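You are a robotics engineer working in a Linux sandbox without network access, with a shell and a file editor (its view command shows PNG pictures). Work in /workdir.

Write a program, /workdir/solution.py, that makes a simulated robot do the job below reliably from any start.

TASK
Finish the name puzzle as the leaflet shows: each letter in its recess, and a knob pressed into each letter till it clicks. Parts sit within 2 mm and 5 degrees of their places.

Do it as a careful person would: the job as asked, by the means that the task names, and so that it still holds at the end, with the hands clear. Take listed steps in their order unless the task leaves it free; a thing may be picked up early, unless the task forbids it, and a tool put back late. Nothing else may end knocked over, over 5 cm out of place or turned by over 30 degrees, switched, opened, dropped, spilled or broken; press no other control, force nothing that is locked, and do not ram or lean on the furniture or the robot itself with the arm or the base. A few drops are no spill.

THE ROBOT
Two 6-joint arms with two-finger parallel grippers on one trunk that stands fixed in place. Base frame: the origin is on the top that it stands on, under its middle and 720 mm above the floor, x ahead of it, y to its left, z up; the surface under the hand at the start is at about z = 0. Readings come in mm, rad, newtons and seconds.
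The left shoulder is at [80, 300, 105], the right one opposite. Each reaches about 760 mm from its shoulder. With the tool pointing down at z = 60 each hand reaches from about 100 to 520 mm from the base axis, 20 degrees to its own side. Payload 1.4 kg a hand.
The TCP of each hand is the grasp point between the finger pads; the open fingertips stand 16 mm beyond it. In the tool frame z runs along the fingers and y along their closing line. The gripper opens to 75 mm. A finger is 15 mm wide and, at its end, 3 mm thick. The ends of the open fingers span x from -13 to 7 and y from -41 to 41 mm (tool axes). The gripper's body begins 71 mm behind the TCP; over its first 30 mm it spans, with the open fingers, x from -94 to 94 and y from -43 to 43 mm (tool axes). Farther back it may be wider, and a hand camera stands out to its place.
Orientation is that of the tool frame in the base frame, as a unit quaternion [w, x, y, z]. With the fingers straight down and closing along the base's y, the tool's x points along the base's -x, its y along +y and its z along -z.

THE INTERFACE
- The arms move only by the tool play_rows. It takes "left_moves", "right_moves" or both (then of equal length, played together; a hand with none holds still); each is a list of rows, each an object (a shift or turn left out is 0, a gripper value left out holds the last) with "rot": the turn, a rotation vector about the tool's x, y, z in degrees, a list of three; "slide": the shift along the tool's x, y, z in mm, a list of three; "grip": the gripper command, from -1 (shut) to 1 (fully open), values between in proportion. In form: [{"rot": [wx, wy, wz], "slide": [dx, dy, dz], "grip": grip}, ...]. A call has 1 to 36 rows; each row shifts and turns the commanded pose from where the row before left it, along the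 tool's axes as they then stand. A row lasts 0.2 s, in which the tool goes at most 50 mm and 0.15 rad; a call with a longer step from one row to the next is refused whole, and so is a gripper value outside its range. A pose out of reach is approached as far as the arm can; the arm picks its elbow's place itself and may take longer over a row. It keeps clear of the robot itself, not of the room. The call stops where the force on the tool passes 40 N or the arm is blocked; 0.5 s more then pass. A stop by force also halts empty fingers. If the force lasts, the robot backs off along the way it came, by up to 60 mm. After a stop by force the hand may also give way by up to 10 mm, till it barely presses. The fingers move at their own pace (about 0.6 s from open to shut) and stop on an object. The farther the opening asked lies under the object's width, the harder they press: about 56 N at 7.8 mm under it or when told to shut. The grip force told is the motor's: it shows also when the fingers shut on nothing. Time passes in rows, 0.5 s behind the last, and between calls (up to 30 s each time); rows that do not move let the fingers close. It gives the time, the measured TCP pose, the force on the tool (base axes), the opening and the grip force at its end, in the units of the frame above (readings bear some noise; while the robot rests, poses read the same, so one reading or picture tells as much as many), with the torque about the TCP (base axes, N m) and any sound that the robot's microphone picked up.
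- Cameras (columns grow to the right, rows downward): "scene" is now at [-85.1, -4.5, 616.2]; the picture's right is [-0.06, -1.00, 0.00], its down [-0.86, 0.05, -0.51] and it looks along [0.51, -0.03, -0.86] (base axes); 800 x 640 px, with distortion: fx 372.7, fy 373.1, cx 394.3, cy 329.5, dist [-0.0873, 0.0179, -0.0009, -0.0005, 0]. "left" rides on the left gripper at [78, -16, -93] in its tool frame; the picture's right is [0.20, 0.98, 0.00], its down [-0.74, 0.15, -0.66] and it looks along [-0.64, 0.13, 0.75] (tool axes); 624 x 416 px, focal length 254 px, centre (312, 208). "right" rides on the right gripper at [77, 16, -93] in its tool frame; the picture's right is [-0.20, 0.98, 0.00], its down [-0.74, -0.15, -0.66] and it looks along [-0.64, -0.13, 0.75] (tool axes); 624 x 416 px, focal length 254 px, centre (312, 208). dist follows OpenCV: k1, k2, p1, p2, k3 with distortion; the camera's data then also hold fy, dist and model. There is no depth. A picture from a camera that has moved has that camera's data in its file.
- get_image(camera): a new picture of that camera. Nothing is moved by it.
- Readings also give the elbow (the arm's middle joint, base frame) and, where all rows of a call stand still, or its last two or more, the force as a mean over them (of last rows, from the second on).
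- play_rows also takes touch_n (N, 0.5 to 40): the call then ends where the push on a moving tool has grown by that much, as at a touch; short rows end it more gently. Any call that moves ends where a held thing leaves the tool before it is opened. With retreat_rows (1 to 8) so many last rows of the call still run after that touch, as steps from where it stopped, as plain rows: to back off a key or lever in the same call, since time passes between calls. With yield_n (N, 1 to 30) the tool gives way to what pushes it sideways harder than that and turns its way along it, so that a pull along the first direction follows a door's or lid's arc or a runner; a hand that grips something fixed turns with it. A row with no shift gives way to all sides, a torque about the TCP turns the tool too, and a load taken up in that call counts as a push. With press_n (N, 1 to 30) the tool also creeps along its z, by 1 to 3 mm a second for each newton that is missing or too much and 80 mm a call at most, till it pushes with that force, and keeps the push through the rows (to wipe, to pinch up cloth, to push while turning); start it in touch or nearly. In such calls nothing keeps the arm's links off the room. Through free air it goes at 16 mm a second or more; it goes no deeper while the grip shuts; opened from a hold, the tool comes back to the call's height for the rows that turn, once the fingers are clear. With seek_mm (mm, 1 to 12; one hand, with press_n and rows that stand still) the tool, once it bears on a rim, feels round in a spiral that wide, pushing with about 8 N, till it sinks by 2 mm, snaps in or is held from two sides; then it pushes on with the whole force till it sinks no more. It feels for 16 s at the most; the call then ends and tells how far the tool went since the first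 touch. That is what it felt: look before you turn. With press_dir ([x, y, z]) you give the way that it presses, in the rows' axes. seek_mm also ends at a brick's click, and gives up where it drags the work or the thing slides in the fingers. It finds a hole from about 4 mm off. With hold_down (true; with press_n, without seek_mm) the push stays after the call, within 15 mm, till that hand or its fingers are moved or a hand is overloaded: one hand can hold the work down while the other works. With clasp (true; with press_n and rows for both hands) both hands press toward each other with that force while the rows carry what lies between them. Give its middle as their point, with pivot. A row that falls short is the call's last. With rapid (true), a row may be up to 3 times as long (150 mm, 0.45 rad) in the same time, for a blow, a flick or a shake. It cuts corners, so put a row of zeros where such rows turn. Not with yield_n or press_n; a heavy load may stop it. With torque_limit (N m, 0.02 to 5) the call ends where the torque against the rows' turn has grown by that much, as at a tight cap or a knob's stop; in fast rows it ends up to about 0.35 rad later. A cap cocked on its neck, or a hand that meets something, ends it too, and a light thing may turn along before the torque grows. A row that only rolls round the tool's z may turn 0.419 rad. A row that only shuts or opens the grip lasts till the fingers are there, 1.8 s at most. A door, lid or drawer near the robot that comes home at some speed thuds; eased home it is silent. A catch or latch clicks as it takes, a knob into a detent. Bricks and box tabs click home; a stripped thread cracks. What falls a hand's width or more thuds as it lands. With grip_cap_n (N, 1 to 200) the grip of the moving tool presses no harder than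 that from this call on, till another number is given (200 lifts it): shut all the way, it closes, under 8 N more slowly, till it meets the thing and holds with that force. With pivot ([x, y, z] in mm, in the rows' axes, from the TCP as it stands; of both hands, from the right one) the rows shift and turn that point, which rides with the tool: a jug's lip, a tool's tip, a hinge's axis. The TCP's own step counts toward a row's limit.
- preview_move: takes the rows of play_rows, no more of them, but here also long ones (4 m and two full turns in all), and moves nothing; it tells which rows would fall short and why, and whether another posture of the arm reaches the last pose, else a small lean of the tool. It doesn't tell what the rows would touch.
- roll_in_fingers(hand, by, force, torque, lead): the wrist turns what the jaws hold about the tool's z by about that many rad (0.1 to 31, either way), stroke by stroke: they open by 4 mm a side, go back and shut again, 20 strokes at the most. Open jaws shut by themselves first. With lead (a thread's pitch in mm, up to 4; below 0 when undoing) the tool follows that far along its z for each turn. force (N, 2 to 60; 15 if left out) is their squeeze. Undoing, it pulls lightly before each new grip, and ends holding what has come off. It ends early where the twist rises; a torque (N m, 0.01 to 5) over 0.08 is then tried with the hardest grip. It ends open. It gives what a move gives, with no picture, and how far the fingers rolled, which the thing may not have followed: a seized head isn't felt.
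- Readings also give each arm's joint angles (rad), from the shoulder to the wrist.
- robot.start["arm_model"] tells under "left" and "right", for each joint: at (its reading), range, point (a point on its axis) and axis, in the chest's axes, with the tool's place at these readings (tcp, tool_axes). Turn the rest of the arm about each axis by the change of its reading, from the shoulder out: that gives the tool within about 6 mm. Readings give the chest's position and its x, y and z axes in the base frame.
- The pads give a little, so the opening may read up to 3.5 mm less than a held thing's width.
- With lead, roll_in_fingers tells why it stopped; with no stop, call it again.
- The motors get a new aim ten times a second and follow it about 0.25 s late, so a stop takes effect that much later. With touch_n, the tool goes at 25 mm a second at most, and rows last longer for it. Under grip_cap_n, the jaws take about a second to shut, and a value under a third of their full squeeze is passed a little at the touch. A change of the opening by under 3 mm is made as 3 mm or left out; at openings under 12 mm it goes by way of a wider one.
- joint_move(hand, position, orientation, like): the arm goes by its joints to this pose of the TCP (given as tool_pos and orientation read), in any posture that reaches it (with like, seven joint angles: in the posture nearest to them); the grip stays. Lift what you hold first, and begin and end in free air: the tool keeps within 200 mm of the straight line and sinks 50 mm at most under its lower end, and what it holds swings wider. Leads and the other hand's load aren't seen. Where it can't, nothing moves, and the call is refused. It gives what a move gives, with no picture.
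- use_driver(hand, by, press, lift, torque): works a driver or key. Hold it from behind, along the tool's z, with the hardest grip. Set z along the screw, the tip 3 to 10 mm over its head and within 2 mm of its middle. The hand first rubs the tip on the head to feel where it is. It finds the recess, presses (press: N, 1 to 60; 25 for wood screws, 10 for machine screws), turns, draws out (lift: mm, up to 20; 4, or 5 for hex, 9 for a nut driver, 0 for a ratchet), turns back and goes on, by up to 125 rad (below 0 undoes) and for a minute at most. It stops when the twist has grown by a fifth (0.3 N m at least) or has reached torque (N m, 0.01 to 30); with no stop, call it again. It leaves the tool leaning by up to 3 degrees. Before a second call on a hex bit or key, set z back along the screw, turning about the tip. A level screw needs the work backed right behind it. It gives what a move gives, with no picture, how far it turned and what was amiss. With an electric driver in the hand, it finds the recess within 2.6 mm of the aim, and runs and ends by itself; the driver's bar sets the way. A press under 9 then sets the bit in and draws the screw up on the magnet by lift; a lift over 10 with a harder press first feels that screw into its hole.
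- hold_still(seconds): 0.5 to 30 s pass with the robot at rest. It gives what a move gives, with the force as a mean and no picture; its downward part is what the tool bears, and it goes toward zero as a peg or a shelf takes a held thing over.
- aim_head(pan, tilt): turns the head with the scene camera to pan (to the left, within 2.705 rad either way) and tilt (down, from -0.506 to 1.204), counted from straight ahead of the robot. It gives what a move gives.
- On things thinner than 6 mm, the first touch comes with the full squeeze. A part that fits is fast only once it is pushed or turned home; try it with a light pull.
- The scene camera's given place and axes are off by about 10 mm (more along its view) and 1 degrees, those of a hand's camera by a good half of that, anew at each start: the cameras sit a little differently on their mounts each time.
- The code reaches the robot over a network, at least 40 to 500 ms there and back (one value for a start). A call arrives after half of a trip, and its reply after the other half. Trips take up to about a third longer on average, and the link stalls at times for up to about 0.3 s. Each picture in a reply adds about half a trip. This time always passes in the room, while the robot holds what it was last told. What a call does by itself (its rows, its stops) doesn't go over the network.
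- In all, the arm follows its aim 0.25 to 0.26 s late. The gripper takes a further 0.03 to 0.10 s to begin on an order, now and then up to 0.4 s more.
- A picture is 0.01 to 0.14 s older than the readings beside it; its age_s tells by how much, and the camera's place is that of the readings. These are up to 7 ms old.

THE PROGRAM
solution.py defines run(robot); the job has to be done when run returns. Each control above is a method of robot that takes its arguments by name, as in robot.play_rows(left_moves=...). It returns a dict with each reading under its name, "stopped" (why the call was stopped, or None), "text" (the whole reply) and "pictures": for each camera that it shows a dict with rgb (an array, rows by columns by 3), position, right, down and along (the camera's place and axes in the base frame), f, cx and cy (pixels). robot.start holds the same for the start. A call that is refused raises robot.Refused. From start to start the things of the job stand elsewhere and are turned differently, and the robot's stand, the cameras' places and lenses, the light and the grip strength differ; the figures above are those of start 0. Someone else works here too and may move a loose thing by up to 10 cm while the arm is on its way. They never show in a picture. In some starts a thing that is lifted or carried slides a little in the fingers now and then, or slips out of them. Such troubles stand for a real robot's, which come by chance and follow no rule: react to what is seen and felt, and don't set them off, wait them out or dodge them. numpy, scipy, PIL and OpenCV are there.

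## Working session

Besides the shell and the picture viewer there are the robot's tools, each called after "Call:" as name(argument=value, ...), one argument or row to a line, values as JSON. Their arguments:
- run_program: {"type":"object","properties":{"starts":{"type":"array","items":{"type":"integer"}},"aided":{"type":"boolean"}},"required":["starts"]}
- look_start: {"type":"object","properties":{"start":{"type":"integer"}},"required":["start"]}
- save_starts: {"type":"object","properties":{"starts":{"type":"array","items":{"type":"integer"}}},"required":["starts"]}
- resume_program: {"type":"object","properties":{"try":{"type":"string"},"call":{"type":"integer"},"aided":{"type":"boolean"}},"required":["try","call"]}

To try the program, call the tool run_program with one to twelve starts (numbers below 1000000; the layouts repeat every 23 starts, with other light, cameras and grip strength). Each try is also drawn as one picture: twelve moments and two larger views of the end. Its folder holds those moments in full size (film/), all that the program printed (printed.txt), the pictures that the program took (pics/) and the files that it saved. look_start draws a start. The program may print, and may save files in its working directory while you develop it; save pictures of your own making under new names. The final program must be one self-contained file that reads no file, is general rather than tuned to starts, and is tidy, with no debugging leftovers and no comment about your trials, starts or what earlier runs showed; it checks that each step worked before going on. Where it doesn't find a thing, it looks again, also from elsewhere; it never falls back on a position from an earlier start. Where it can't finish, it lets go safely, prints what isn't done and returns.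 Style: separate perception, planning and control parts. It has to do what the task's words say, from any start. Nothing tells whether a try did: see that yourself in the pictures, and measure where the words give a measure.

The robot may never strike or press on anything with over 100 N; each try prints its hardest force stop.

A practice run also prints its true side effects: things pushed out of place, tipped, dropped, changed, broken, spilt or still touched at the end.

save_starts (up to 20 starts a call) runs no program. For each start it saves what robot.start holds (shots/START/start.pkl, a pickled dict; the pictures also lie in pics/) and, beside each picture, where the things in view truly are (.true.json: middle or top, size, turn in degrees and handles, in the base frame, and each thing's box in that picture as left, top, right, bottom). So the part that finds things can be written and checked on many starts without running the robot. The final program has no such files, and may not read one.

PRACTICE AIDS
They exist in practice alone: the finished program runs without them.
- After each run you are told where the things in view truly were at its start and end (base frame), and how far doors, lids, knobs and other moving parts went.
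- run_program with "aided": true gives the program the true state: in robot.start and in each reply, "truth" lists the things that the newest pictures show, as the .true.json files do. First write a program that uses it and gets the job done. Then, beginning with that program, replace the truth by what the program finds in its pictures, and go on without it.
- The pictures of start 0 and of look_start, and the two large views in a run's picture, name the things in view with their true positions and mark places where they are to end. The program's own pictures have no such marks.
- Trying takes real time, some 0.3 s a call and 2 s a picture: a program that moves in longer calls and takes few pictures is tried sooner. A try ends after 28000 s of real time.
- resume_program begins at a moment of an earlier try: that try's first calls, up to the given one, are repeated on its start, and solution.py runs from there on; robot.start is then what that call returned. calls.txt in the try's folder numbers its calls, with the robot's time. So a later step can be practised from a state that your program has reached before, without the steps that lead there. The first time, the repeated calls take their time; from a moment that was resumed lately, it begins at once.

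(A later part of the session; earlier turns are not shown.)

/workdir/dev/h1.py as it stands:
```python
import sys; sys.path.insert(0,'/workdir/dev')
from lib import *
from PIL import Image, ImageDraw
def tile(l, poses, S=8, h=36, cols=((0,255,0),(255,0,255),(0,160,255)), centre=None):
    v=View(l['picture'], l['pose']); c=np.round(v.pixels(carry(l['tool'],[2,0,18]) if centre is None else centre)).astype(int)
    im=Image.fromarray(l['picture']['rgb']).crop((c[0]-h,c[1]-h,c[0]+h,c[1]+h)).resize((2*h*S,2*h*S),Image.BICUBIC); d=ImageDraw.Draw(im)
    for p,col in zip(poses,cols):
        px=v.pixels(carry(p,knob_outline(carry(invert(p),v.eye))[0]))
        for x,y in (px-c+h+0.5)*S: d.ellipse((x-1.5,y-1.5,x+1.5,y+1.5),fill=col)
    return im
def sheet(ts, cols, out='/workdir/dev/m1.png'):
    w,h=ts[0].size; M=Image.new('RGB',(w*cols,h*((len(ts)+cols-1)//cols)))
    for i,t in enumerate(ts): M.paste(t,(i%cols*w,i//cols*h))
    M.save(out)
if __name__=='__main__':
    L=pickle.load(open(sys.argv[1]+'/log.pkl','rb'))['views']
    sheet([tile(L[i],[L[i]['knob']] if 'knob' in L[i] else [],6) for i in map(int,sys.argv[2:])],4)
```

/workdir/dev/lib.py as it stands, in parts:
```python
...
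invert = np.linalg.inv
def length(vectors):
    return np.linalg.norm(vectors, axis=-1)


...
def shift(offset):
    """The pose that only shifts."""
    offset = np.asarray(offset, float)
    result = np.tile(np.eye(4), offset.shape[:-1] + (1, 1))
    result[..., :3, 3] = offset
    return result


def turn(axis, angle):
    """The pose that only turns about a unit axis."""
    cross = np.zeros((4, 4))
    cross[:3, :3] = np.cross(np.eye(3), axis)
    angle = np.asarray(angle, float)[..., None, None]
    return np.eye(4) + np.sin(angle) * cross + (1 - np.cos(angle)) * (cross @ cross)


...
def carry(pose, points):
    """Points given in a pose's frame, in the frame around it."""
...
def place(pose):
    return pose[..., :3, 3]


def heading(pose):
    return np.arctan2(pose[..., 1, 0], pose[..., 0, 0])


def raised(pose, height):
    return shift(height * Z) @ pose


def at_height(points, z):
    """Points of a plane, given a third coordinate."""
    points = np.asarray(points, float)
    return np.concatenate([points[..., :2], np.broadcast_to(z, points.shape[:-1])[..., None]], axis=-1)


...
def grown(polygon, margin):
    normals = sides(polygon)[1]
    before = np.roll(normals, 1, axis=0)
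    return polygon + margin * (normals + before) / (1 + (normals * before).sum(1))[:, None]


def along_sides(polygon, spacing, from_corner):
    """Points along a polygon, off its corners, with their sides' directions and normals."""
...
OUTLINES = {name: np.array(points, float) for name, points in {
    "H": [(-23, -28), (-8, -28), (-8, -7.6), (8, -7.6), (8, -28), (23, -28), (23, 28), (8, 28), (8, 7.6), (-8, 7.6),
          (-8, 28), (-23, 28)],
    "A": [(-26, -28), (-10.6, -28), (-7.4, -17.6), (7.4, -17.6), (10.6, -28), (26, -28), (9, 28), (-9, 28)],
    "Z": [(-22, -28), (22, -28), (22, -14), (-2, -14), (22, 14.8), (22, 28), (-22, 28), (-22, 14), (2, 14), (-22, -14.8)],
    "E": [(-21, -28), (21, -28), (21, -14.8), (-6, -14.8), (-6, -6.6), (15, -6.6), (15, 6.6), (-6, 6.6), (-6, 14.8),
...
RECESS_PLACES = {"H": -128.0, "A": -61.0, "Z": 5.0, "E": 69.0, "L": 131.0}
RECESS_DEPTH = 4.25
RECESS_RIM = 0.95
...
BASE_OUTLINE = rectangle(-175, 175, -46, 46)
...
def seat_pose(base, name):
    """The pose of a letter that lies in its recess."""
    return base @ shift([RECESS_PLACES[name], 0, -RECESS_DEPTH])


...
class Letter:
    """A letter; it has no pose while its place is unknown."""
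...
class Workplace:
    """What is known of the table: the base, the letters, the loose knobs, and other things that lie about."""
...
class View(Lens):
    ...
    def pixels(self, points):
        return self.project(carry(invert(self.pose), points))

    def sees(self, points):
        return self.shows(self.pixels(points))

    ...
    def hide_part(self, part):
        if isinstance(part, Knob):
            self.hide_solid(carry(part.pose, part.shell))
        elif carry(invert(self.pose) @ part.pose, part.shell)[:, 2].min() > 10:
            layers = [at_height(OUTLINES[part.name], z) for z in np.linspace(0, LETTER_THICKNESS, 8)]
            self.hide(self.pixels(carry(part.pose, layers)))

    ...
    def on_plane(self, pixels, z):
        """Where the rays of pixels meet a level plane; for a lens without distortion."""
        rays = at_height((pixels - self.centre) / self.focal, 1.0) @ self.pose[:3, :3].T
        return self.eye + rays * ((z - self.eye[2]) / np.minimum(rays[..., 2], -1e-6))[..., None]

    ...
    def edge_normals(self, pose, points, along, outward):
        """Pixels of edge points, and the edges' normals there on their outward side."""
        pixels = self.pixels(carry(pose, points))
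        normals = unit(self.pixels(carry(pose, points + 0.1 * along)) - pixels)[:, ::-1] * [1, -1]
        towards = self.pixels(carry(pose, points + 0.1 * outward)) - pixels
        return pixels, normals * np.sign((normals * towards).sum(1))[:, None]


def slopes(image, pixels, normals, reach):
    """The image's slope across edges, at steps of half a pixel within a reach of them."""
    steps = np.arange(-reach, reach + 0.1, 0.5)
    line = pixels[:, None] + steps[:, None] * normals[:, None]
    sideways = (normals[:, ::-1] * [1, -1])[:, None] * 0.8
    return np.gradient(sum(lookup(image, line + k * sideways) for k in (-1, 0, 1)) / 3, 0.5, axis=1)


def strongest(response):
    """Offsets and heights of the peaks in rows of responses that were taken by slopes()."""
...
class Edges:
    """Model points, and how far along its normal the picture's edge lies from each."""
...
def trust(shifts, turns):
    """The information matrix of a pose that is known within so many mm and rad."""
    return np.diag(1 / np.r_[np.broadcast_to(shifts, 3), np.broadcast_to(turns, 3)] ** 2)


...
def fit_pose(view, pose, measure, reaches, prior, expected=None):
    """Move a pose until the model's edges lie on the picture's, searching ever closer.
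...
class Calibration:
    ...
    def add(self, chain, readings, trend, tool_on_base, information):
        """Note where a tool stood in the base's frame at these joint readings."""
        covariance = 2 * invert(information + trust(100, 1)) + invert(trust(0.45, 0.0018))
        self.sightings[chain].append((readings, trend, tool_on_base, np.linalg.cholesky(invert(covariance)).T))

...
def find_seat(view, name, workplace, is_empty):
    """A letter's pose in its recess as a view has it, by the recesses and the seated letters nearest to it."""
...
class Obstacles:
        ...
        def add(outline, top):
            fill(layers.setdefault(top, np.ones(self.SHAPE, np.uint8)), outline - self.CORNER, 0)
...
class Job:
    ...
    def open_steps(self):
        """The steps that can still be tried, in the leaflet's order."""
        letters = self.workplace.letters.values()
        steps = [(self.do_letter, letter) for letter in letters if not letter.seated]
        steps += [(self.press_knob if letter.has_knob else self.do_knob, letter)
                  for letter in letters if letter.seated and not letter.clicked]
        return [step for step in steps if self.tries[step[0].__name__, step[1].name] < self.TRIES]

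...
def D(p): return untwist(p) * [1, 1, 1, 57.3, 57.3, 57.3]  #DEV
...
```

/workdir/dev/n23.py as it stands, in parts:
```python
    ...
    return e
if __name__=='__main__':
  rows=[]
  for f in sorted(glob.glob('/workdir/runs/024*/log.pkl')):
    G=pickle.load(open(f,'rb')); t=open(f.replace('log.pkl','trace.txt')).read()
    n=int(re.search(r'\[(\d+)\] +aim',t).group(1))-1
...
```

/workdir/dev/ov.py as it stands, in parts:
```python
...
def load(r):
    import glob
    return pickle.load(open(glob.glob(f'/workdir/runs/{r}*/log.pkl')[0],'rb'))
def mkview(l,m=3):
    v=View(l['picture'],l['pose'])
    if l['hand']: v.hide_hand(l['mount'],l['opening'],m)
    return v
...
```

```bash
cd /workdir/dev; cat > n24.py <<'E'
from ov import *
import glob,re
def rim_edges(view, names, base, reach):
    eye = carry(invert(base), view.eye)
    sets = [along_sides(grown(OUTLINES[name], RECESS_RIM+0.1) + [RECESS_PLACES[name], 0], 2.0, 3.0) * [[[1]], [[1]], [[-1]]] for name in names]
    outer = along_sides(grown(BASE_OUTLINE,-0.4), 3.0, 12.0)
    points, along, outward = at_height(np.concatenate([outer,*sets], axis=1), 0)
    steep = ((eye - points) * outward).sum(1) / eye[2]
    far = (np.arange(len(points))<outer.shape[1]) & (steep<0.05)
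    points = points - 1.3*Z + 0.5*outward*far[:,None]
    keep = view.sees(carry(base, points)) & (length(points - eye) < 260) & ~(far&(steep>-0.1)) & (steep>-0.9)
    px,nr=view.edge_normals(base,points[keep],along[keep],outward[keep])
    w=np.where(far[keep,None],[1,0,-1],[0.5,0.5,0])
    off,pk=strongest(-(slopes(view.smooth,px,nr,reach)*w[:,None]).sum(2))
    return Edges(points[keep],nr,off,pk>4,np.ones(keep.sum()))
def seat2(view,name,W):
    to_base = invert(seat_pose(np.eye(4), name)); empty=[l.name for l in W.letters.values() if not l.seated]
    def measure(seat,reach):
        e=rim_edges(view,empty,seat@to_base,reach); e.points=carry(to_base,e.points); return e
    return lib.fit_pose(view, seat_pose(W.base,name), measure, (6, 4, 3, 2, 2), trust((1.5, 1.5, 0.7), 0.003))
if __name__=='__main__':
  out=[]
  for f in sorted(glob.glob('/workdir/runs/024*/log.pkl')):
    G=pickle.load(open(f,'rb')); N=re.split(r'\n(?=\[\d+\] )',open(f.replace('log.pkl','trace.txt')).read())
    done=set(); name=None; rim=None
    for k,line in enumerate(N):
        if '=====' in line: name=line.split()[3] if 'do_letter' in line else None; rim=None; aims=0
        m=re.match(r'\[(\d+)\] +(aim|left|in) ',line)
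        if not name or not m: continue
        i=int(m.group(1))
        if m.group(2)=='aim': aims+=1; continue
        l=G['views'][i-1]; pl=[p for p in G['plays'] if p['note']<=k]
        held=invert(l['tool'])@l['letter'][1]
        left=float(line.split()[2])
        if aims>1:
            v=mkview(l); W=Workplace(G['base'])
            for n in done-{name}: W.letters[n].seated=True; W.letters[n].pose=seat_pose(W.base,n)
            v.hide_part(Letter(name,l['letter'][1])); s1=find_seat(v,name,W,True)
            for n in done-{name}: v.hide_part(W.letters[n])
            fit=seat2(v,name,W); s2=fit.pose
            rows=[]
            for s in (s1,s2):
                mouth=raised(s,RECESS_DEPTH); foot=place(l['letter'][1]); seen=v.on_plane(v.pixels(foot),mouth[2,3]+foot[2]-place(rim@held)[2])
                corr=seen-foot
                ka=max(j for j in range(k) if ' aim ' in N[j])
                seq=np.array([shift(corr)@p['tool']@held for p in pl if p['note']>ka]); rel=invert(mouth)@seq
                if abs(heading(rel[0]))>2: rel=turn(Z,np.pi)@rel
                rows.append((D(rel),corr[2]))
            out.append(dict(run=f[18:25],i=i,name=name,ok=m.group(2)=='in',left=left,old=rows[0],new=rows[1],eye=carry(invert(s2),v.eye),d=D(invert(s1)@s2),sup=fit.support,n=fit.count))
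            o=out[-1]; print(o['run'],i,name,o['ok'],left,'new-old',o['d'],round(fit.support,2),fit.count,'depth',round(rows[0][1],2),round(rows[1][1],2))
        if m.group(2)=='left' and (rim is None or left>0): rim=pl[-1]['tool']
        if m.group(2)=='in': done.add(name)
  pickle.dump(out,open('ins.pkl','wb'))
E
python n24.py
```

```text
start24 18 H True -3.49 new-old [-0.21 -0.01 -0.09  0.14 -0.13  0.11] 0.99 273 depth -0.4 -0.49
start24 27 A True -3.46 new-old [-0.53  0.07  0.97  0.22  0.08  0.19] 0.97 226 depth -0.59 0.38
start24 33 Z True -3.88 new-old [-0.62  0.08  0.84  0.12  0.12  0.05] 0.98 377 depth 0.01 0.85
start24 39 E False -0.1 new-old [ 0.19  0.45  1.42  0.02 -0.03  0.07] 0.99 150 depth -1.82 -0.4
start24 40 E True -3.6 new-old [ 0.18  0.17  1.14  0.03  0.07 -0.11] 1.0 158 depth -1.67 -0.53
start24 49 L False -2.11 new-old [-1.33  0.28  0.55  0.01  0.06  0.02] 0.96 68 depth -0.24 0.31
start24 50 L False -2.01 new-old [-1.33  0.32  0.41  0.02  0.03  0.09] 0.99 74 depth 0.14 0.55
start24 51 L False -0.6 new-old [-1.53  0.25  0.2   0.04  0.06  0.  ] 0.97 77 depth 0.08 0.28
start24 52 L False 0.33 new-old [-1.33  0.32  0.33  0.03 -0.01  0.04] 0.96 72 depth 0.22 0.55
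start24 53 L False -1.21 new-old [-1.46  0.22  0.35  0.01 -0.01  0.01] 0.95 70 depth -0.14 0.2
start24 54 L False -0.97 new-old [-1.32  0.19  0.45  0.03  0.06 -0.02] 0.96 73 depth -0.48 -0.03
start24 55 L False -0.95 new-old [-1.38  0.24  0.45  0.04  0.01  0.01] 0.97 75 depth -0.18 0.27
start24 60 L False -0.04 new-old [-1.26  0.1   0.56  0.06  0.02  0.03] 0.96 64 depth -0.02 0.54
start24 61 L False -0.01 new-old [-1.5   0.21  0.39  0.06  0.03  0.02] 0.97 68 depth -0.22 0.17
start24 62 L False -0.77 new-old [-1.39  0.16  0.53  0.06 -0.01  0.04] 0.96 66 depth -0.04 0.5
start24 63 L False 0.23 new-old [-1.32  0.11  0.55  0.05  0.01  0.02] 0.91 62 depth -0.07 0.48
start24 64 L False -0.43 new-old [-1.35  0.26  0.45  0.02 -0.05  0.06] 0.96 66 depth -0.15 0.3
start24 65 L False -0.64 new-old [-1.37  0.09  0.53  0.06 -0.01 -0.05] 0.94 68 depth -0.39 0.14
start24 66 L False -0.27 new-old [-1.21  0.18  0.54  0.05  0.01  0.05] 0.9 64 depth -0.14 0.4
start24 71 L False 0.56 new-old [-2.31  0.01  0.89  0.06  0.01  0.02] 1.0 40 depth -0.12 0.77
start24 72 L False -0.23 new-old [-1.76  0.1   0.69  0.03  0.01  0.08] 1.0 45 depth -1.17 -0.49
start24 73 L False -0.46 new-old [-1.59  0.16  0.8   0.04  0.03  0.03] 1.0 41 depth -1.16 -0.36
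start24 74 L False -0.89 new-old [-2.27  0.02  0.77  0.05  0.05  0.01] 1.0 42 depth -1.17 -0.4
start24 75 L False -0.35 new-old [-1.71  0.13  0.75  0.06 -0.02  0.03] 1.0 43 depth -0.77 -0.02
start24 76 L False -1.7 new-old [-1.81  0.13  0.74  0.03  0.03  0.03] 1.0 43 depth -0.94 -0.2
start24 77 L True -4.28 new-old [-1.66  0.14  0.75  0.05  0.02  0.02] 1.0 45 depth -0.76 -0.01
start26 22 H True -3.55 new-old [-0.27  0.01 -0.05 -0.02 -0.11 -0.06] 0.85 240 depth 0.35 0.3
start26 31 A True -3.96 new-old [-0.47  0.02  0.89  0.1   0.06  0.35] 1.0 137 depth 0.69 1.57
start26 37 Z True -3.86 new-old [-0.12 -0.02  0.09 -0.06  0.05  0.02] 0.93 243 depth 0.09 0.18
start26 47 E True -4.66 new-old [ 0.69 -0.36 -0.07  0.04  0.26  0.02] 0.83 120 depth -0.59 -0.65
start26 53 L False -0.55 new-old [-0.87 -0.05  0.35  0.05 -0.07 -0.07] 0.91 81 depth 5.78 6.13
start26 54 L False 4.71 new-old [-1.49  0.14  0.65  0.04 -0.11 -0.01] 0.95 104 depth 5.59 6.24
start26 55 L False 0.02 new-old [-1.22  0.09  0.79  0.03 -0.08  0.08] 0.93 103 depth 1.03 1.82
start26 56 L True -3.86 new-old [-1.49  0.04  0.98  0.07 -0.04  0.05] 0.97 105 depth 0.83 1.81
start29 17 H True -5.4 new-old [-0.24 -0.17  0.04  0.07 -0.05 -0.01] 0.89 259 depth -0.03 0.0
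start29 26 A False -1.31 new-old [-0.18  0.43  1.91  0.02  0.02  0.26] 0.98 147 depth 5.58 7.48
start29 27 A False -0.73 new-old [0.19 0.48 1.85 0.02 0.08 0.25] 0.99 142 depth 4.86 6.71
start29 28 A False -1.97 new-old [-0.01  0.39  1.99  0.2   0.07  0.31] 0.94 162 depth 4.11 6.09
start29 29 A False -1.86 new-old [0.13 0.39 2.01 0.09 0.09 0.36] 0.93 150 depth 3.8 5.81
start29 30 A False -1.92 new-old [0.07 0.36 1.79 0.13 0.09 0.28] 0.93 157 depth 3.24 5.03
start29 31 A True -3.06 new-old [0.01 0.82 1.84 0.22 0.05 0.02] 0.94 169 depth 2.49 4.33
start29 38 Z True -5.55 new-old [ 0.26  0.4  -0.27 -0.09  0.04 -0.11] 0.97 190 depth -0.43 -0.7
start29 47 E True -5.35 new-old [ 0.76  0.04 -0.13  0.02  0.25 -0.08] 0.93 132 depth -0.22 -0.34
start29 56 L False -1.67 new-old [ 1.51 -0.36  0.61  0.01  0.06 -0.24] 1.0 68 depth -0.81 -0.2
start29 57 L False -1.48 new-old [ 2.34 -0.3   0.63  0.02  0.09 -0.16] 1.0 69 depth -0.68 -0.05
start29 58 L False 0.46 new-old [ 2.79 -0.18  0.62  0.02  0.06 -0.08] 1.0 68 depth -0.98 -0.36
start29 59 L False -1.82 new-old [ 1.43 -0.19  0.6   0.02  0.03 -0.13] 1.0 67 depth -1.52 -0.92
start29 60 L False -1.37 new-old [ 0.95 -0.24  0.63  0.01  0.07 -0.15] 0.99 111 depth -1.59 -0.96
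start29 61 L False -1.92 new-old [ 2.02 -0.19  0.6   0.02  0.02 -0.11] 1.0 69 depth -1.54 -0.94
start29 62 L False -1.82 new-old [ 0.95 -0.21  0.5   0.    0.12 -0.13] 0.99 116 depth -1.52 -1.02
start29 67 L False -0.52 new-old [ 2.11 -0.29  0.73  0.01  0.08 -0.13] 1.0 70 depth -0.27 0.47
start29 68 L False -1.65 new-old [ 1.18 -0.21  0.57  0.01  0.04 -0.11] 0.92 83 depth -0.0 0.57
start29 69 L False -0.01 new-old [ 1.66 -0.24  0.49  0.02  0.03 -0.16] 1.0 69 depth -0.14 0.36
start29 70 L True -2.79 new-old [ 1.12 -0.26  0.55  0.    0.03 -0.19] 0.96 86 depth -0.04 0.51
start30 22 H True -3.53 new-old [-0.2  -0.18  0.36 -0.08  0.1   0.02] 0.83 217 depth -0.18 0.18
start30 47 Z True -3.49 new-old [-0.09 -0.14  0.24  0.19  0.12  0.16] 0.93 335 depth 2.41 2.65
start30 53 E True -3.78 new-old [-0.03  0.39  0.63  0.04 -0.23  0.01] 0.84 147 depth -0.54 0.09
start30 62 L False 0.16 new-old [-0.89  0.45  0.41 -0.05 -0.16  0.13] 0.95 108 depth -4.46 -4.05
start30 63 L False -2.56 new-old [-0.88  0.29  0.42 -0.02 -0.12  0.05] 0.9 104 depth -5.63 -5.21
start30 64 L False 0.38 new-old [-0.72  0.21  0.74  0.03 -0.09  0.06] 0.89 93 depth -6.16 -5.42
start30 65 L False 0.62 new-old [-0.87  0.19  0.59  0.01 -0.07  0.04] 0.92 97 depth -6.62 -6.03
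start30 66 L True -3.54 new-old [-0.79 -0.09  0.58 -0.   -0.03 -0.09] 0.94 100 depth -7.11 -6.53
start32 16 H True -4.43 new-old [-0.15 -0.17  0.01 -0.02 -0.02  0.05] 0.86 222 depth 0.17 0.18
start32 22 A True -3.7 new-old [ 0.09  0.18 -0.12 -0.02  0.11 -0.17] 0.99 178 depth 1.26 1.14
start32 28 Z True -4.08 new-old [-0.41 -0.19  0.3  -0.09 -0.02 -0.01] 1.0 209 depth -0.5 -0.2
start32 37 E True -3.47 new-old [-0.15 -0.32  0.3   0.04  0.06 -0.11] 0.93 135 depth -0.61 -0.32
start32 46 L True -3.61 new-old [-0.05 -0.4   0.47 -0.01  0.01 -0.02] 1.0 91 depth -2.35 -1.89
start34 21 H True -3.59 new-old [-0.32 -0.55  0.25 -0.04 -0.1  -0.05] 0.72 160 depth 0.34 0.6
start34 27 A True -3.83 new-old [-0.27 -0.2   0.21  0.15  0.    0.18] 0.98 288 depth 0.5 0.71
start34 33 Z False -2.23 new-old [ 0.49 -0.04 -0.34 -0.03 -0.04  0.01] 0.91 248 depth -1.77 -2.11
start34 34 Z False -1.79 new-old [ 0.7  -0.01 -0.49 -0.04 -0.05  0.02] 0.96 240 depth -1.79 -2.28
start34 35 Z False -0.12 new-old [ 0.63 -0.05 -0.47 -0.05 -0.03  0.01] 0.95 242 depth -1.44 -1.9
start34 36 Z False -2.25 new-old [ 0.47 -0.05 -0.46 -0.03 -0.1   0.02] 0.93 245 depth -1.5 -1.96
start34 37 Z False -2.57 new-old [ 0.85  0.   -0.54 -0.04 -0.04 -0.01] 0.98 234 depth -1.36 -1.89
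start34 38 Z False -0.75 new-old [ 0.78 -0.03 -0.45 -0.03 -0.01  0.02] 0.97 232 depth -1.72 -2.16
start34 39 Z True -4.21 new-old [ 0.85  0.   -0.41 -0.04 -0.    0.01] 0.95 238 depth -1.57 -1.98
start34 49 E True -3.53 new-old [ 0.29  0.18  1.16  0.09 -0.34  0.02] 0.99 158 depth -0.9 0.26
start34 58 L True -2.76 new-old [-0.05  0.49  1.04  0.04 -0.08  0.09] 0.92 95 depth -2.25 -1.2
start38 17 H True -3.81 new-old [-0.2   0.09 -0.36  0.02 -0.25  0.08] 0.98 247 depth 0.51 0.15
start38 23 A False -0.88 new-old [-0.58  0.24  0.77  0.21  0.02  0.08] 1.0 280 depth -0.44 0.33
start38 24 A True -4.04 new-old [-0.6   0.24  0.8   0.16 -0.01  0.11] 0.99 253 depth -0.66 0.14
start38 30 Z False -0.1 new-old [ 0.28  0.16 -0.01  0.01  0.18 -0.02] 0.94 243 depth 0.46 0.45
start38 31 Z False -1.2 new-old [ 0.2   0.11  0.06 -0.02  0.19 -0.03] 0.95 242 depth 0.49 0.55
start38 32 Z False -0.17 new-old [ 0.19  0.12 -0.05 -0.02  0.13 -0.02] 0.92 240 depth 0.51 0.46
start38 33 Z False -0.2 new-old [ 0.27  0.08  0.04 -0.03  0.18 -0.03] 0.94 239 depth 0.21 0.25
start38 34 Z False -0.85 new-old [ 0.22  0.09  0.01 -0.01  0.18 -0.01] 0.94 240 depth 0.35 0.36
start38 35 Z True -5.12 new-old [ 0.2   0.11  0.1  -0.02  0.2  -0.04] 0.93 249 depth 0.07 0.18
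start38 41 E True -3.72 new-old [-0.54 -0.08  1.08  0.04 -0.1   0.18] 1.0 156 depth -0.25 0.83
start38 50 L True -3.65 new-old [ 0.3   0.01  0.87  0.   -0.03  0.  ] 1.0 90 depth 1.82 2.69
start42 20 H False -1.14 new-old [-0.37  0.31  0.18  0.19 -0.1   0.03] 0.97 265 depth -0.22 -0.04
start42 21 H False -2.01 new-old [-0.3   0.33  0.    0.15 -0.12  0.  ] 0.97 268 depth -0.32 -0.32
start42 22 H False -0.45 new-old [-0.36  0.4   0.16  0.17 -0.08 -0.02] 0.96 270 depth -0.45 -0.29
start42 23 H True -3.51 new-old [-0.31  0.13  0.08  0.19 -0.1   0.08] 0.98 278 depth -0.22 -0.14
start42 29 A True -4.78 new-old [-0.08  0.12 -0.17  0.01  0.02 -0.05] 0.99 274 depth 0.15 -0.02
start42 35 Z False 4.65 new-old [ 0.53  0.04 -0.02 -0.04  0.12 -0.1 ] 1.0 225 depth 4.35 4.33
start42 36 Z True -4.44 new-old [ 0.49 -0.01 -0.07 -0.09  0.1  -0.06] 1.0 254 depth -0.44 -0.51
start42 42 E True -2.99 new-old [-0.34  0.25  1.08  0.05 -0.06 -0.01] 0.99 156 depth -1.02 0.05
start42 51 L True -5.86 new-old [-0.39 -0.36  0.68 -0.07  0.01  0.12] 1.0 109 depth -0.35 0.33
```

```bash
cd /workdir/dev; sed -e 's/corr=seen-foot/corr=(seen-foot)*float(sys.argv[1])/' n24.py > n24b.py; for w in 0 1; do python n24b.py $w > /dev/null; cp ins.pkl ins$w.pkl; done; cat > n25.py <<'E'
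from ov import *
for w in (0,1):
  O=pickle.load(open(f'ins{w}.pkl','rb'))
  for key in ('old','new'):
    A=[]
    for o in O:
        rel=o[key][0]
        if o['ok']:
            A.append(rel[-1]); 
            if w==0 and key=='new': print(o['run'],o['i'],o['name'],rel[-1],'eye',o['eye'].round())
    A=np.array(A); print(w,key,'mean',A.mean(0),'sd',A.std(0),'mad',1.48*np.median(np.abs(A-np.median(A,0)),0))
O=pickle.load(open('ins0.pkl','rb'))
for o in O:
    if not o['ok']:
        rel=o['new'][0]; k=max(0,len(rel)-7); print('   F',o['run'],o['i'],o['name'],rel[k:-1].mean(0),o['left'])
E
python n25.py
```

```text
0 old mean [-0.23  0.09 -3.65  0.08  0.07  0.05] sd [1.04 0.53 1.68 0.22 0.25 0.21] mad [0.56 0.37 1.52 0.17 0.23 0.13]
start24 18 H [-0.24 -0.28 -3.    0.37 -0.06  0.04] eye [ 23.  52. 147.]
start24 27 A [-1.08 -0.6  -3.84  0.    0.18  0.23] eye [ 44.  38. 140.]
start24 33 Z [-0.36 -0.07 -4.73  0.08  0.56  0.14] eye [-20.  13. 150.]
start24 40 E [ 0.32  0.   -3.07  0.15  0.28  0.15] eye [ 55. -24. 149.]
start24 77 L [-0.89  0.38 -4.27  0.14 -0.    0.14] eye [ 49. -22. 146.]
start26 22 H [ 0.34 -0.07 -3.85  0.19 -0.28  0.01] eye [ 14. -91. 121.]
start26 31 A [-0.47  0.15 -5.54  0.03 -0.18 -0.34] eye [ 51.  19. 138.]
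start26 37 Z [-0.17 -0.24 -4.04 -0.13  0.18 -0.02] eye [-64. -16. 138.]
start26 47 E [-0.61  0.18 -4.01 -0.07 -0.3   0.08] eye [-73. -18. 137.]
start26 56 L [ 1.23  1.43 -5.67 -0.38  0.29 -0.41] eye [  4. -90. 120.]
start29 17 H [-0.11  0.18 -5.41  0.22  0.09 -0.01] eye [ 20. -92. 128.]
start29 31 A [-3.6  -1.42 -7.33 -0.06 -0.09  0.39] eye [ 81.  21. 126.]
start29 38 Z [ 0.25 -0.11 -4.84  0.26 -0.41  0.04] eye [-59. -22. 151.]
start29 47 E [-0.68  0.03 -5.01 -0.06 -0.45  0.16] eye [-74. -21. 145.]
start29 70 L [-1.19  0.53 -3.3   0.09  0.02  0.62] eye [-84. -24. 147.]
start30 22 H [-0.68  0.61 -3.71 -0.03  0.02 -0.15] eye [ 16. -96. 111.]
start30 47 Z [-0.47  0.23 -6.13  0.11  0.3  -0.01] eye [-17.  39. 135.]
start30 53 E [-1.08 -0.42 -3.88  0.17  0.3   0.34] eye [ 97.  -8. 111.]
start30 66 L [ 3.52  0.18  2.98  0.18  0.23 -0.16] eye [ 81. -14. 120.]
start32 16 H [-0.25  0.8  -4.61  0.45 -0.15  0.04] eye [ 18. -87. 115.]
start32 22 A [-0.63  0.78 -4.85  0.04  0.25  0.46] eye [-31. -19. 144.]
start32 28 Z [ 0.58 -0.23 -3.88 -0.24  0.19 -0.24] eye [-51. -19. 137.]
start32 37 E [-1.01  1.43 -3.15 -0.02 -0.02  0.4 ] eye [-68. -20. 132.]
start32 46 L [-1.35 -0.75 -1.74 -0.07 -0.13  0.11] eye [-79. -22. 130.]
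start34 21 H [ 0.15  0.45 -4.19 -0.24  0.31  0.32] eye [ 12. -86. 109.]
start34 27 A [-1.38  0.53 -4.54 -0.27  0.46 -0.15] eye [ 42.  20. 133.]
start34 39 Z [ 0.6   0.45 -2.23  0.02  0.05  0.06] eye [-83. -11. 117.]
start34 49 E [ 0.72 -0.33 -3.79  0.04  0.32 -0.11] eye [ 67. -21. 118.]
start34 58 L [ 0.39 -0.59 -1.62  0.03 -0.66 -0.22] eye [ 66. -22. 116.]
start38 17 H [ 0.45 -0.97 -3.95  0.86  0.08 -0.36] eye [ 12.  46. 152.]
start38 24 A [ 0.45  0.23 -4.19 -0.1   0.33 -0.12] eye [ 30.  36. 153.]
start38 35 Z [ 0.66 -0.5  -5.3  -0.03  0.15 -0.55] eye [-86. -22. 108.]
start38 41 E [-0.37 -0.18 -4.54  0.44  0.8  -0.07] eye [ 50.  -8. 155.]
start38 50 L [ 0.93 -0.04 -6.36  0.17  0.32 -0.02] eye [-75.   9. 147.]
start42 23 H [ 0.51  0.8  -3.36  0.14 -0.27  0.02] eye [ 22.  49. 144.]
start42 29 A [-0.38  0.06 -4.75 -0.03  0.24  0.18] eye [ 33.   7. 139.]
start42 36 Z [ 0.63 -0.15 -3.94 -0.07  0.14  0.1 ] eye [-86. -17. 122.]
start42 42 E [ 0.53 -0.33 -3.04 -0.05  0.2   0.09] eye [ 50. -20. 136.]
start42 51 L [ 0.19  0.27 -6.19 -0.16  0.02 -0.09] eye [-58.  22. 136.]
0 new mean [-0.12  0.06 -4.07  0.05  0.08  0.03] sd [1.05 0.57 1.65 0.22 0.28 0.24] mad [0.91 0.52 1.09 0.17 0.23 0.19]
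1 old mean [-0.39  0.13 -3.96  0.08  0.07  0.05] sd [0.85 0.48 0.72 0.22 0.25 0.21] mad [0.68 0.42 0.43 0.17 0.23 0.13]
1 new mean [-0.17  0.08 -3.96  0.05  0.08  0.03] sd [0.63 0.5  0.72 0.22 0.28 0.24] mad [0.79 0.45 0.43 0.17 0.23 0.19]
   F start24 39 E [-0.04 -0.31 -0.62  0.26  0.26  0.14] -0.1
   F start24 49 L [ 0.81  0.01 -2.26  0.37  0.33  0.01] -2.11
   F start24 50 L [ 0.73 -0.03 -2.56  0.23  0.16  0.09] -2.01
   F start24 51 L [ 1.38 -0.75 -0.87  0.15 -0.07 -0.93] -0.6
   F start24 52 L [ 0.13  0.75 -0.01  0.2   0.14  0.03] 0.33
   F start24 53 L [ 2.87 -0.07 -1.36  0.29  0.21 -1.02] -1.21
   F start24 54 L [ 1.55 -0.88 -1.09  0.13 -0.03 -0.41] -0.97
   F start24 55 L [ 1.4   0.29 -1.11  0.    0.01 -1.04] -0.95
   F start24 60 L [ 1.33  0.03 -0.91 -0.06 -0.02 -0.15] -0.04
   F start24 61 L [ 1.86  0.27 -0.37  0.18  0.1   0.04] -0.01
   F start24 62 L [-0.03 -1.18 -1.25  0.06  0.12  0.39] -0.77
   F start24 63 L [ 1.14 -0.08 -0.72 -0.04 -0.11  0.03] 0.23
   F start24 64 L [ 1.55 -0.07 -1.21  0.22  0.04 -0.16] -0.43
   F start24 65 L [ 2.32 -0.12 -0.57  0.06  0.06  0.16] -0.64
   F start24 66 L [ 1.39  0.15 -0.96  0.06  0.06 -0.7 ] -0.27
   F start24 71 L [ 2.44  0.54 -0.74  0.14 -0.01 -0.03] 0.56
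   F start24 72 L [ 2.11  0.63 -0.1   0.17  0.15 -0.05] -0.23
   F start24 73 L [ 2.89 -0.4  -0.25  0.39  0.09  0.76] -0.46
   F start24 74 L [ 2.24  0.34 -0.27  0.16  0.13 -0.63] -0.89
   F start24 75 L [ 3.01  0.89 -0.48  0.13  0.03  0.58] -0.35
   F start24 76 L [ 0.21  0.97 -1.56  0.25  0.2  -2.14] -1.7
   F start26 53 L [ 0.64  3.11 -6.79 -0.43 -0.21  0.02] -0.55
   F start26 54 L [ 1.57  4.75 -1.59 -0.2  -0.21  0.12] 4.71
   F start26 55 L [ 0.31  2.92 -1.83  0.02 -0.06 -0.3 ] 0.02
   F start29 26 A [-2.41 -0.87 -8.43  0.14 -0.05 -0.26] -1.31
   F start29 27 A [-2.53 -0.97 -7.44  0.3  -0.13 -0.14] -0.73
   F start29 28 A [-2.51 -0.34 -7.71 -0.14 -0.29 -0.1 ] -1.97
   F start29 29 A [-1.39  0.09 -7.36 -0.1   0.06  0.42] -1.86
   F start29 30 A [-0.87 -0.27 -7.2  -0.35  0.01 -1.15] -1.92
   F start29 56 L [-1.79 -0.03 -1.19  0.15 -0.34  0.2 ] -1.67
   F start29 57 L [-2.28  0.36 -1.46  0.19 -0.33  0.29] -1.48
   F start29 58 L [-3.82  0.98  0.28  0.16 -0.25  0.6 ] 0.46
   F start29 59 L [-1.97 -0.09 -0.84  0.22 -0.27 -0.03] -1.82
   F start29 60 L [-2.08  0.73 -0.71  0.1  -0.32  0.88] -1.37
   F start29 61 L [-1.85  0.36 -0.44 -0.03 -0.08  0.22] -1.92
   F start29 62 L [-0.39  0.17 -1.14  0.1  -0.52  0.58] -1.82
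   F start29 67 L [-2.79 -0.11 -1.04 -0.02  0.14  0.09] -0.52
   F start29 68 L [-0.08  1.06 -1.6   0.01 -0.18  0.15] -1.65
   F start29 69 L [-3.09 -0.12 -0.61  0.12 -0.24 -0.19] -0.01
   F start30 62 L [ 3.85 -0.48  3.97  0.31  0.13 -0.17] 0.16
   F start30 63 L [ 4.52 -0.36  4.57  0.2   0.35 -0.06] -2.56
   F start30 64 L [ 5.41 -0.3   5.86  0.02  0.03 -0.75] 0.38
   F start30 65 L [ 7.01 -0.63  6.71  0.19  0.24  0.55] 0.62
   F start34 33 Z [ 1.54  0.21 -0.48 -0.18  0.12  0.11] -2.23
   F start34 34 Z [ 2.23  0.57 -0.22 -0.17  0.05  0.07] -1.79
   F start34 35 Z [ 2.23 -0.86 -0.15 -0.23  0.38  0.11] -0.12
   F start34 36 Z [ 2.42  0.81  0.58  0.01 -0.12 -1.12] -2.25
   F start34 37 Z [ 2.06 -0.55 -0.78  0.01 -0.19 -0.56] -2.57
   F start34 38 Z [ 1.33 -0.73  3.9  -0.02  0.15 -0.12] -0.75
   F start38 23 A [ 0.27 -0.22 -1.97 -0.12  0.39  0.09] -0.88
   F start38 30 Z [-0.19 -0.03 -0.75 -0.06  0.27  0.07] -0.1
   F start38 31 Z [ 1.48  0.61 -1.02  0.17 -0.03  0.02] -1.2
   F start38 32 Z [-0.74 -0.47 -0.97 -0.05  0.24  0.08] -0.17
   F start38 33 Z [-1.05  1.38 -0.61 -0.19  0.42 -0.19] -0.2
   F start38 34 Z [ 1.69 -1.3  -1.12 -0.05  0.25  1.14] -0.85
   F start42 20 H [-0.18  0.27 -1.95  0.06 -0.47  0.03] -1.14
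   F start42 21 H [ 0.04  0.07 -1.66  0.   -0.16 -0.02] -2.01
   F start42 22 H [ 0.98 -1.3  -0.34 -0.1  -0.29  0.68] -0.45
   F start42 35 Z [-3.54 -0.53 -0.19 -0.28  0.27 -0.02] 4.65
```

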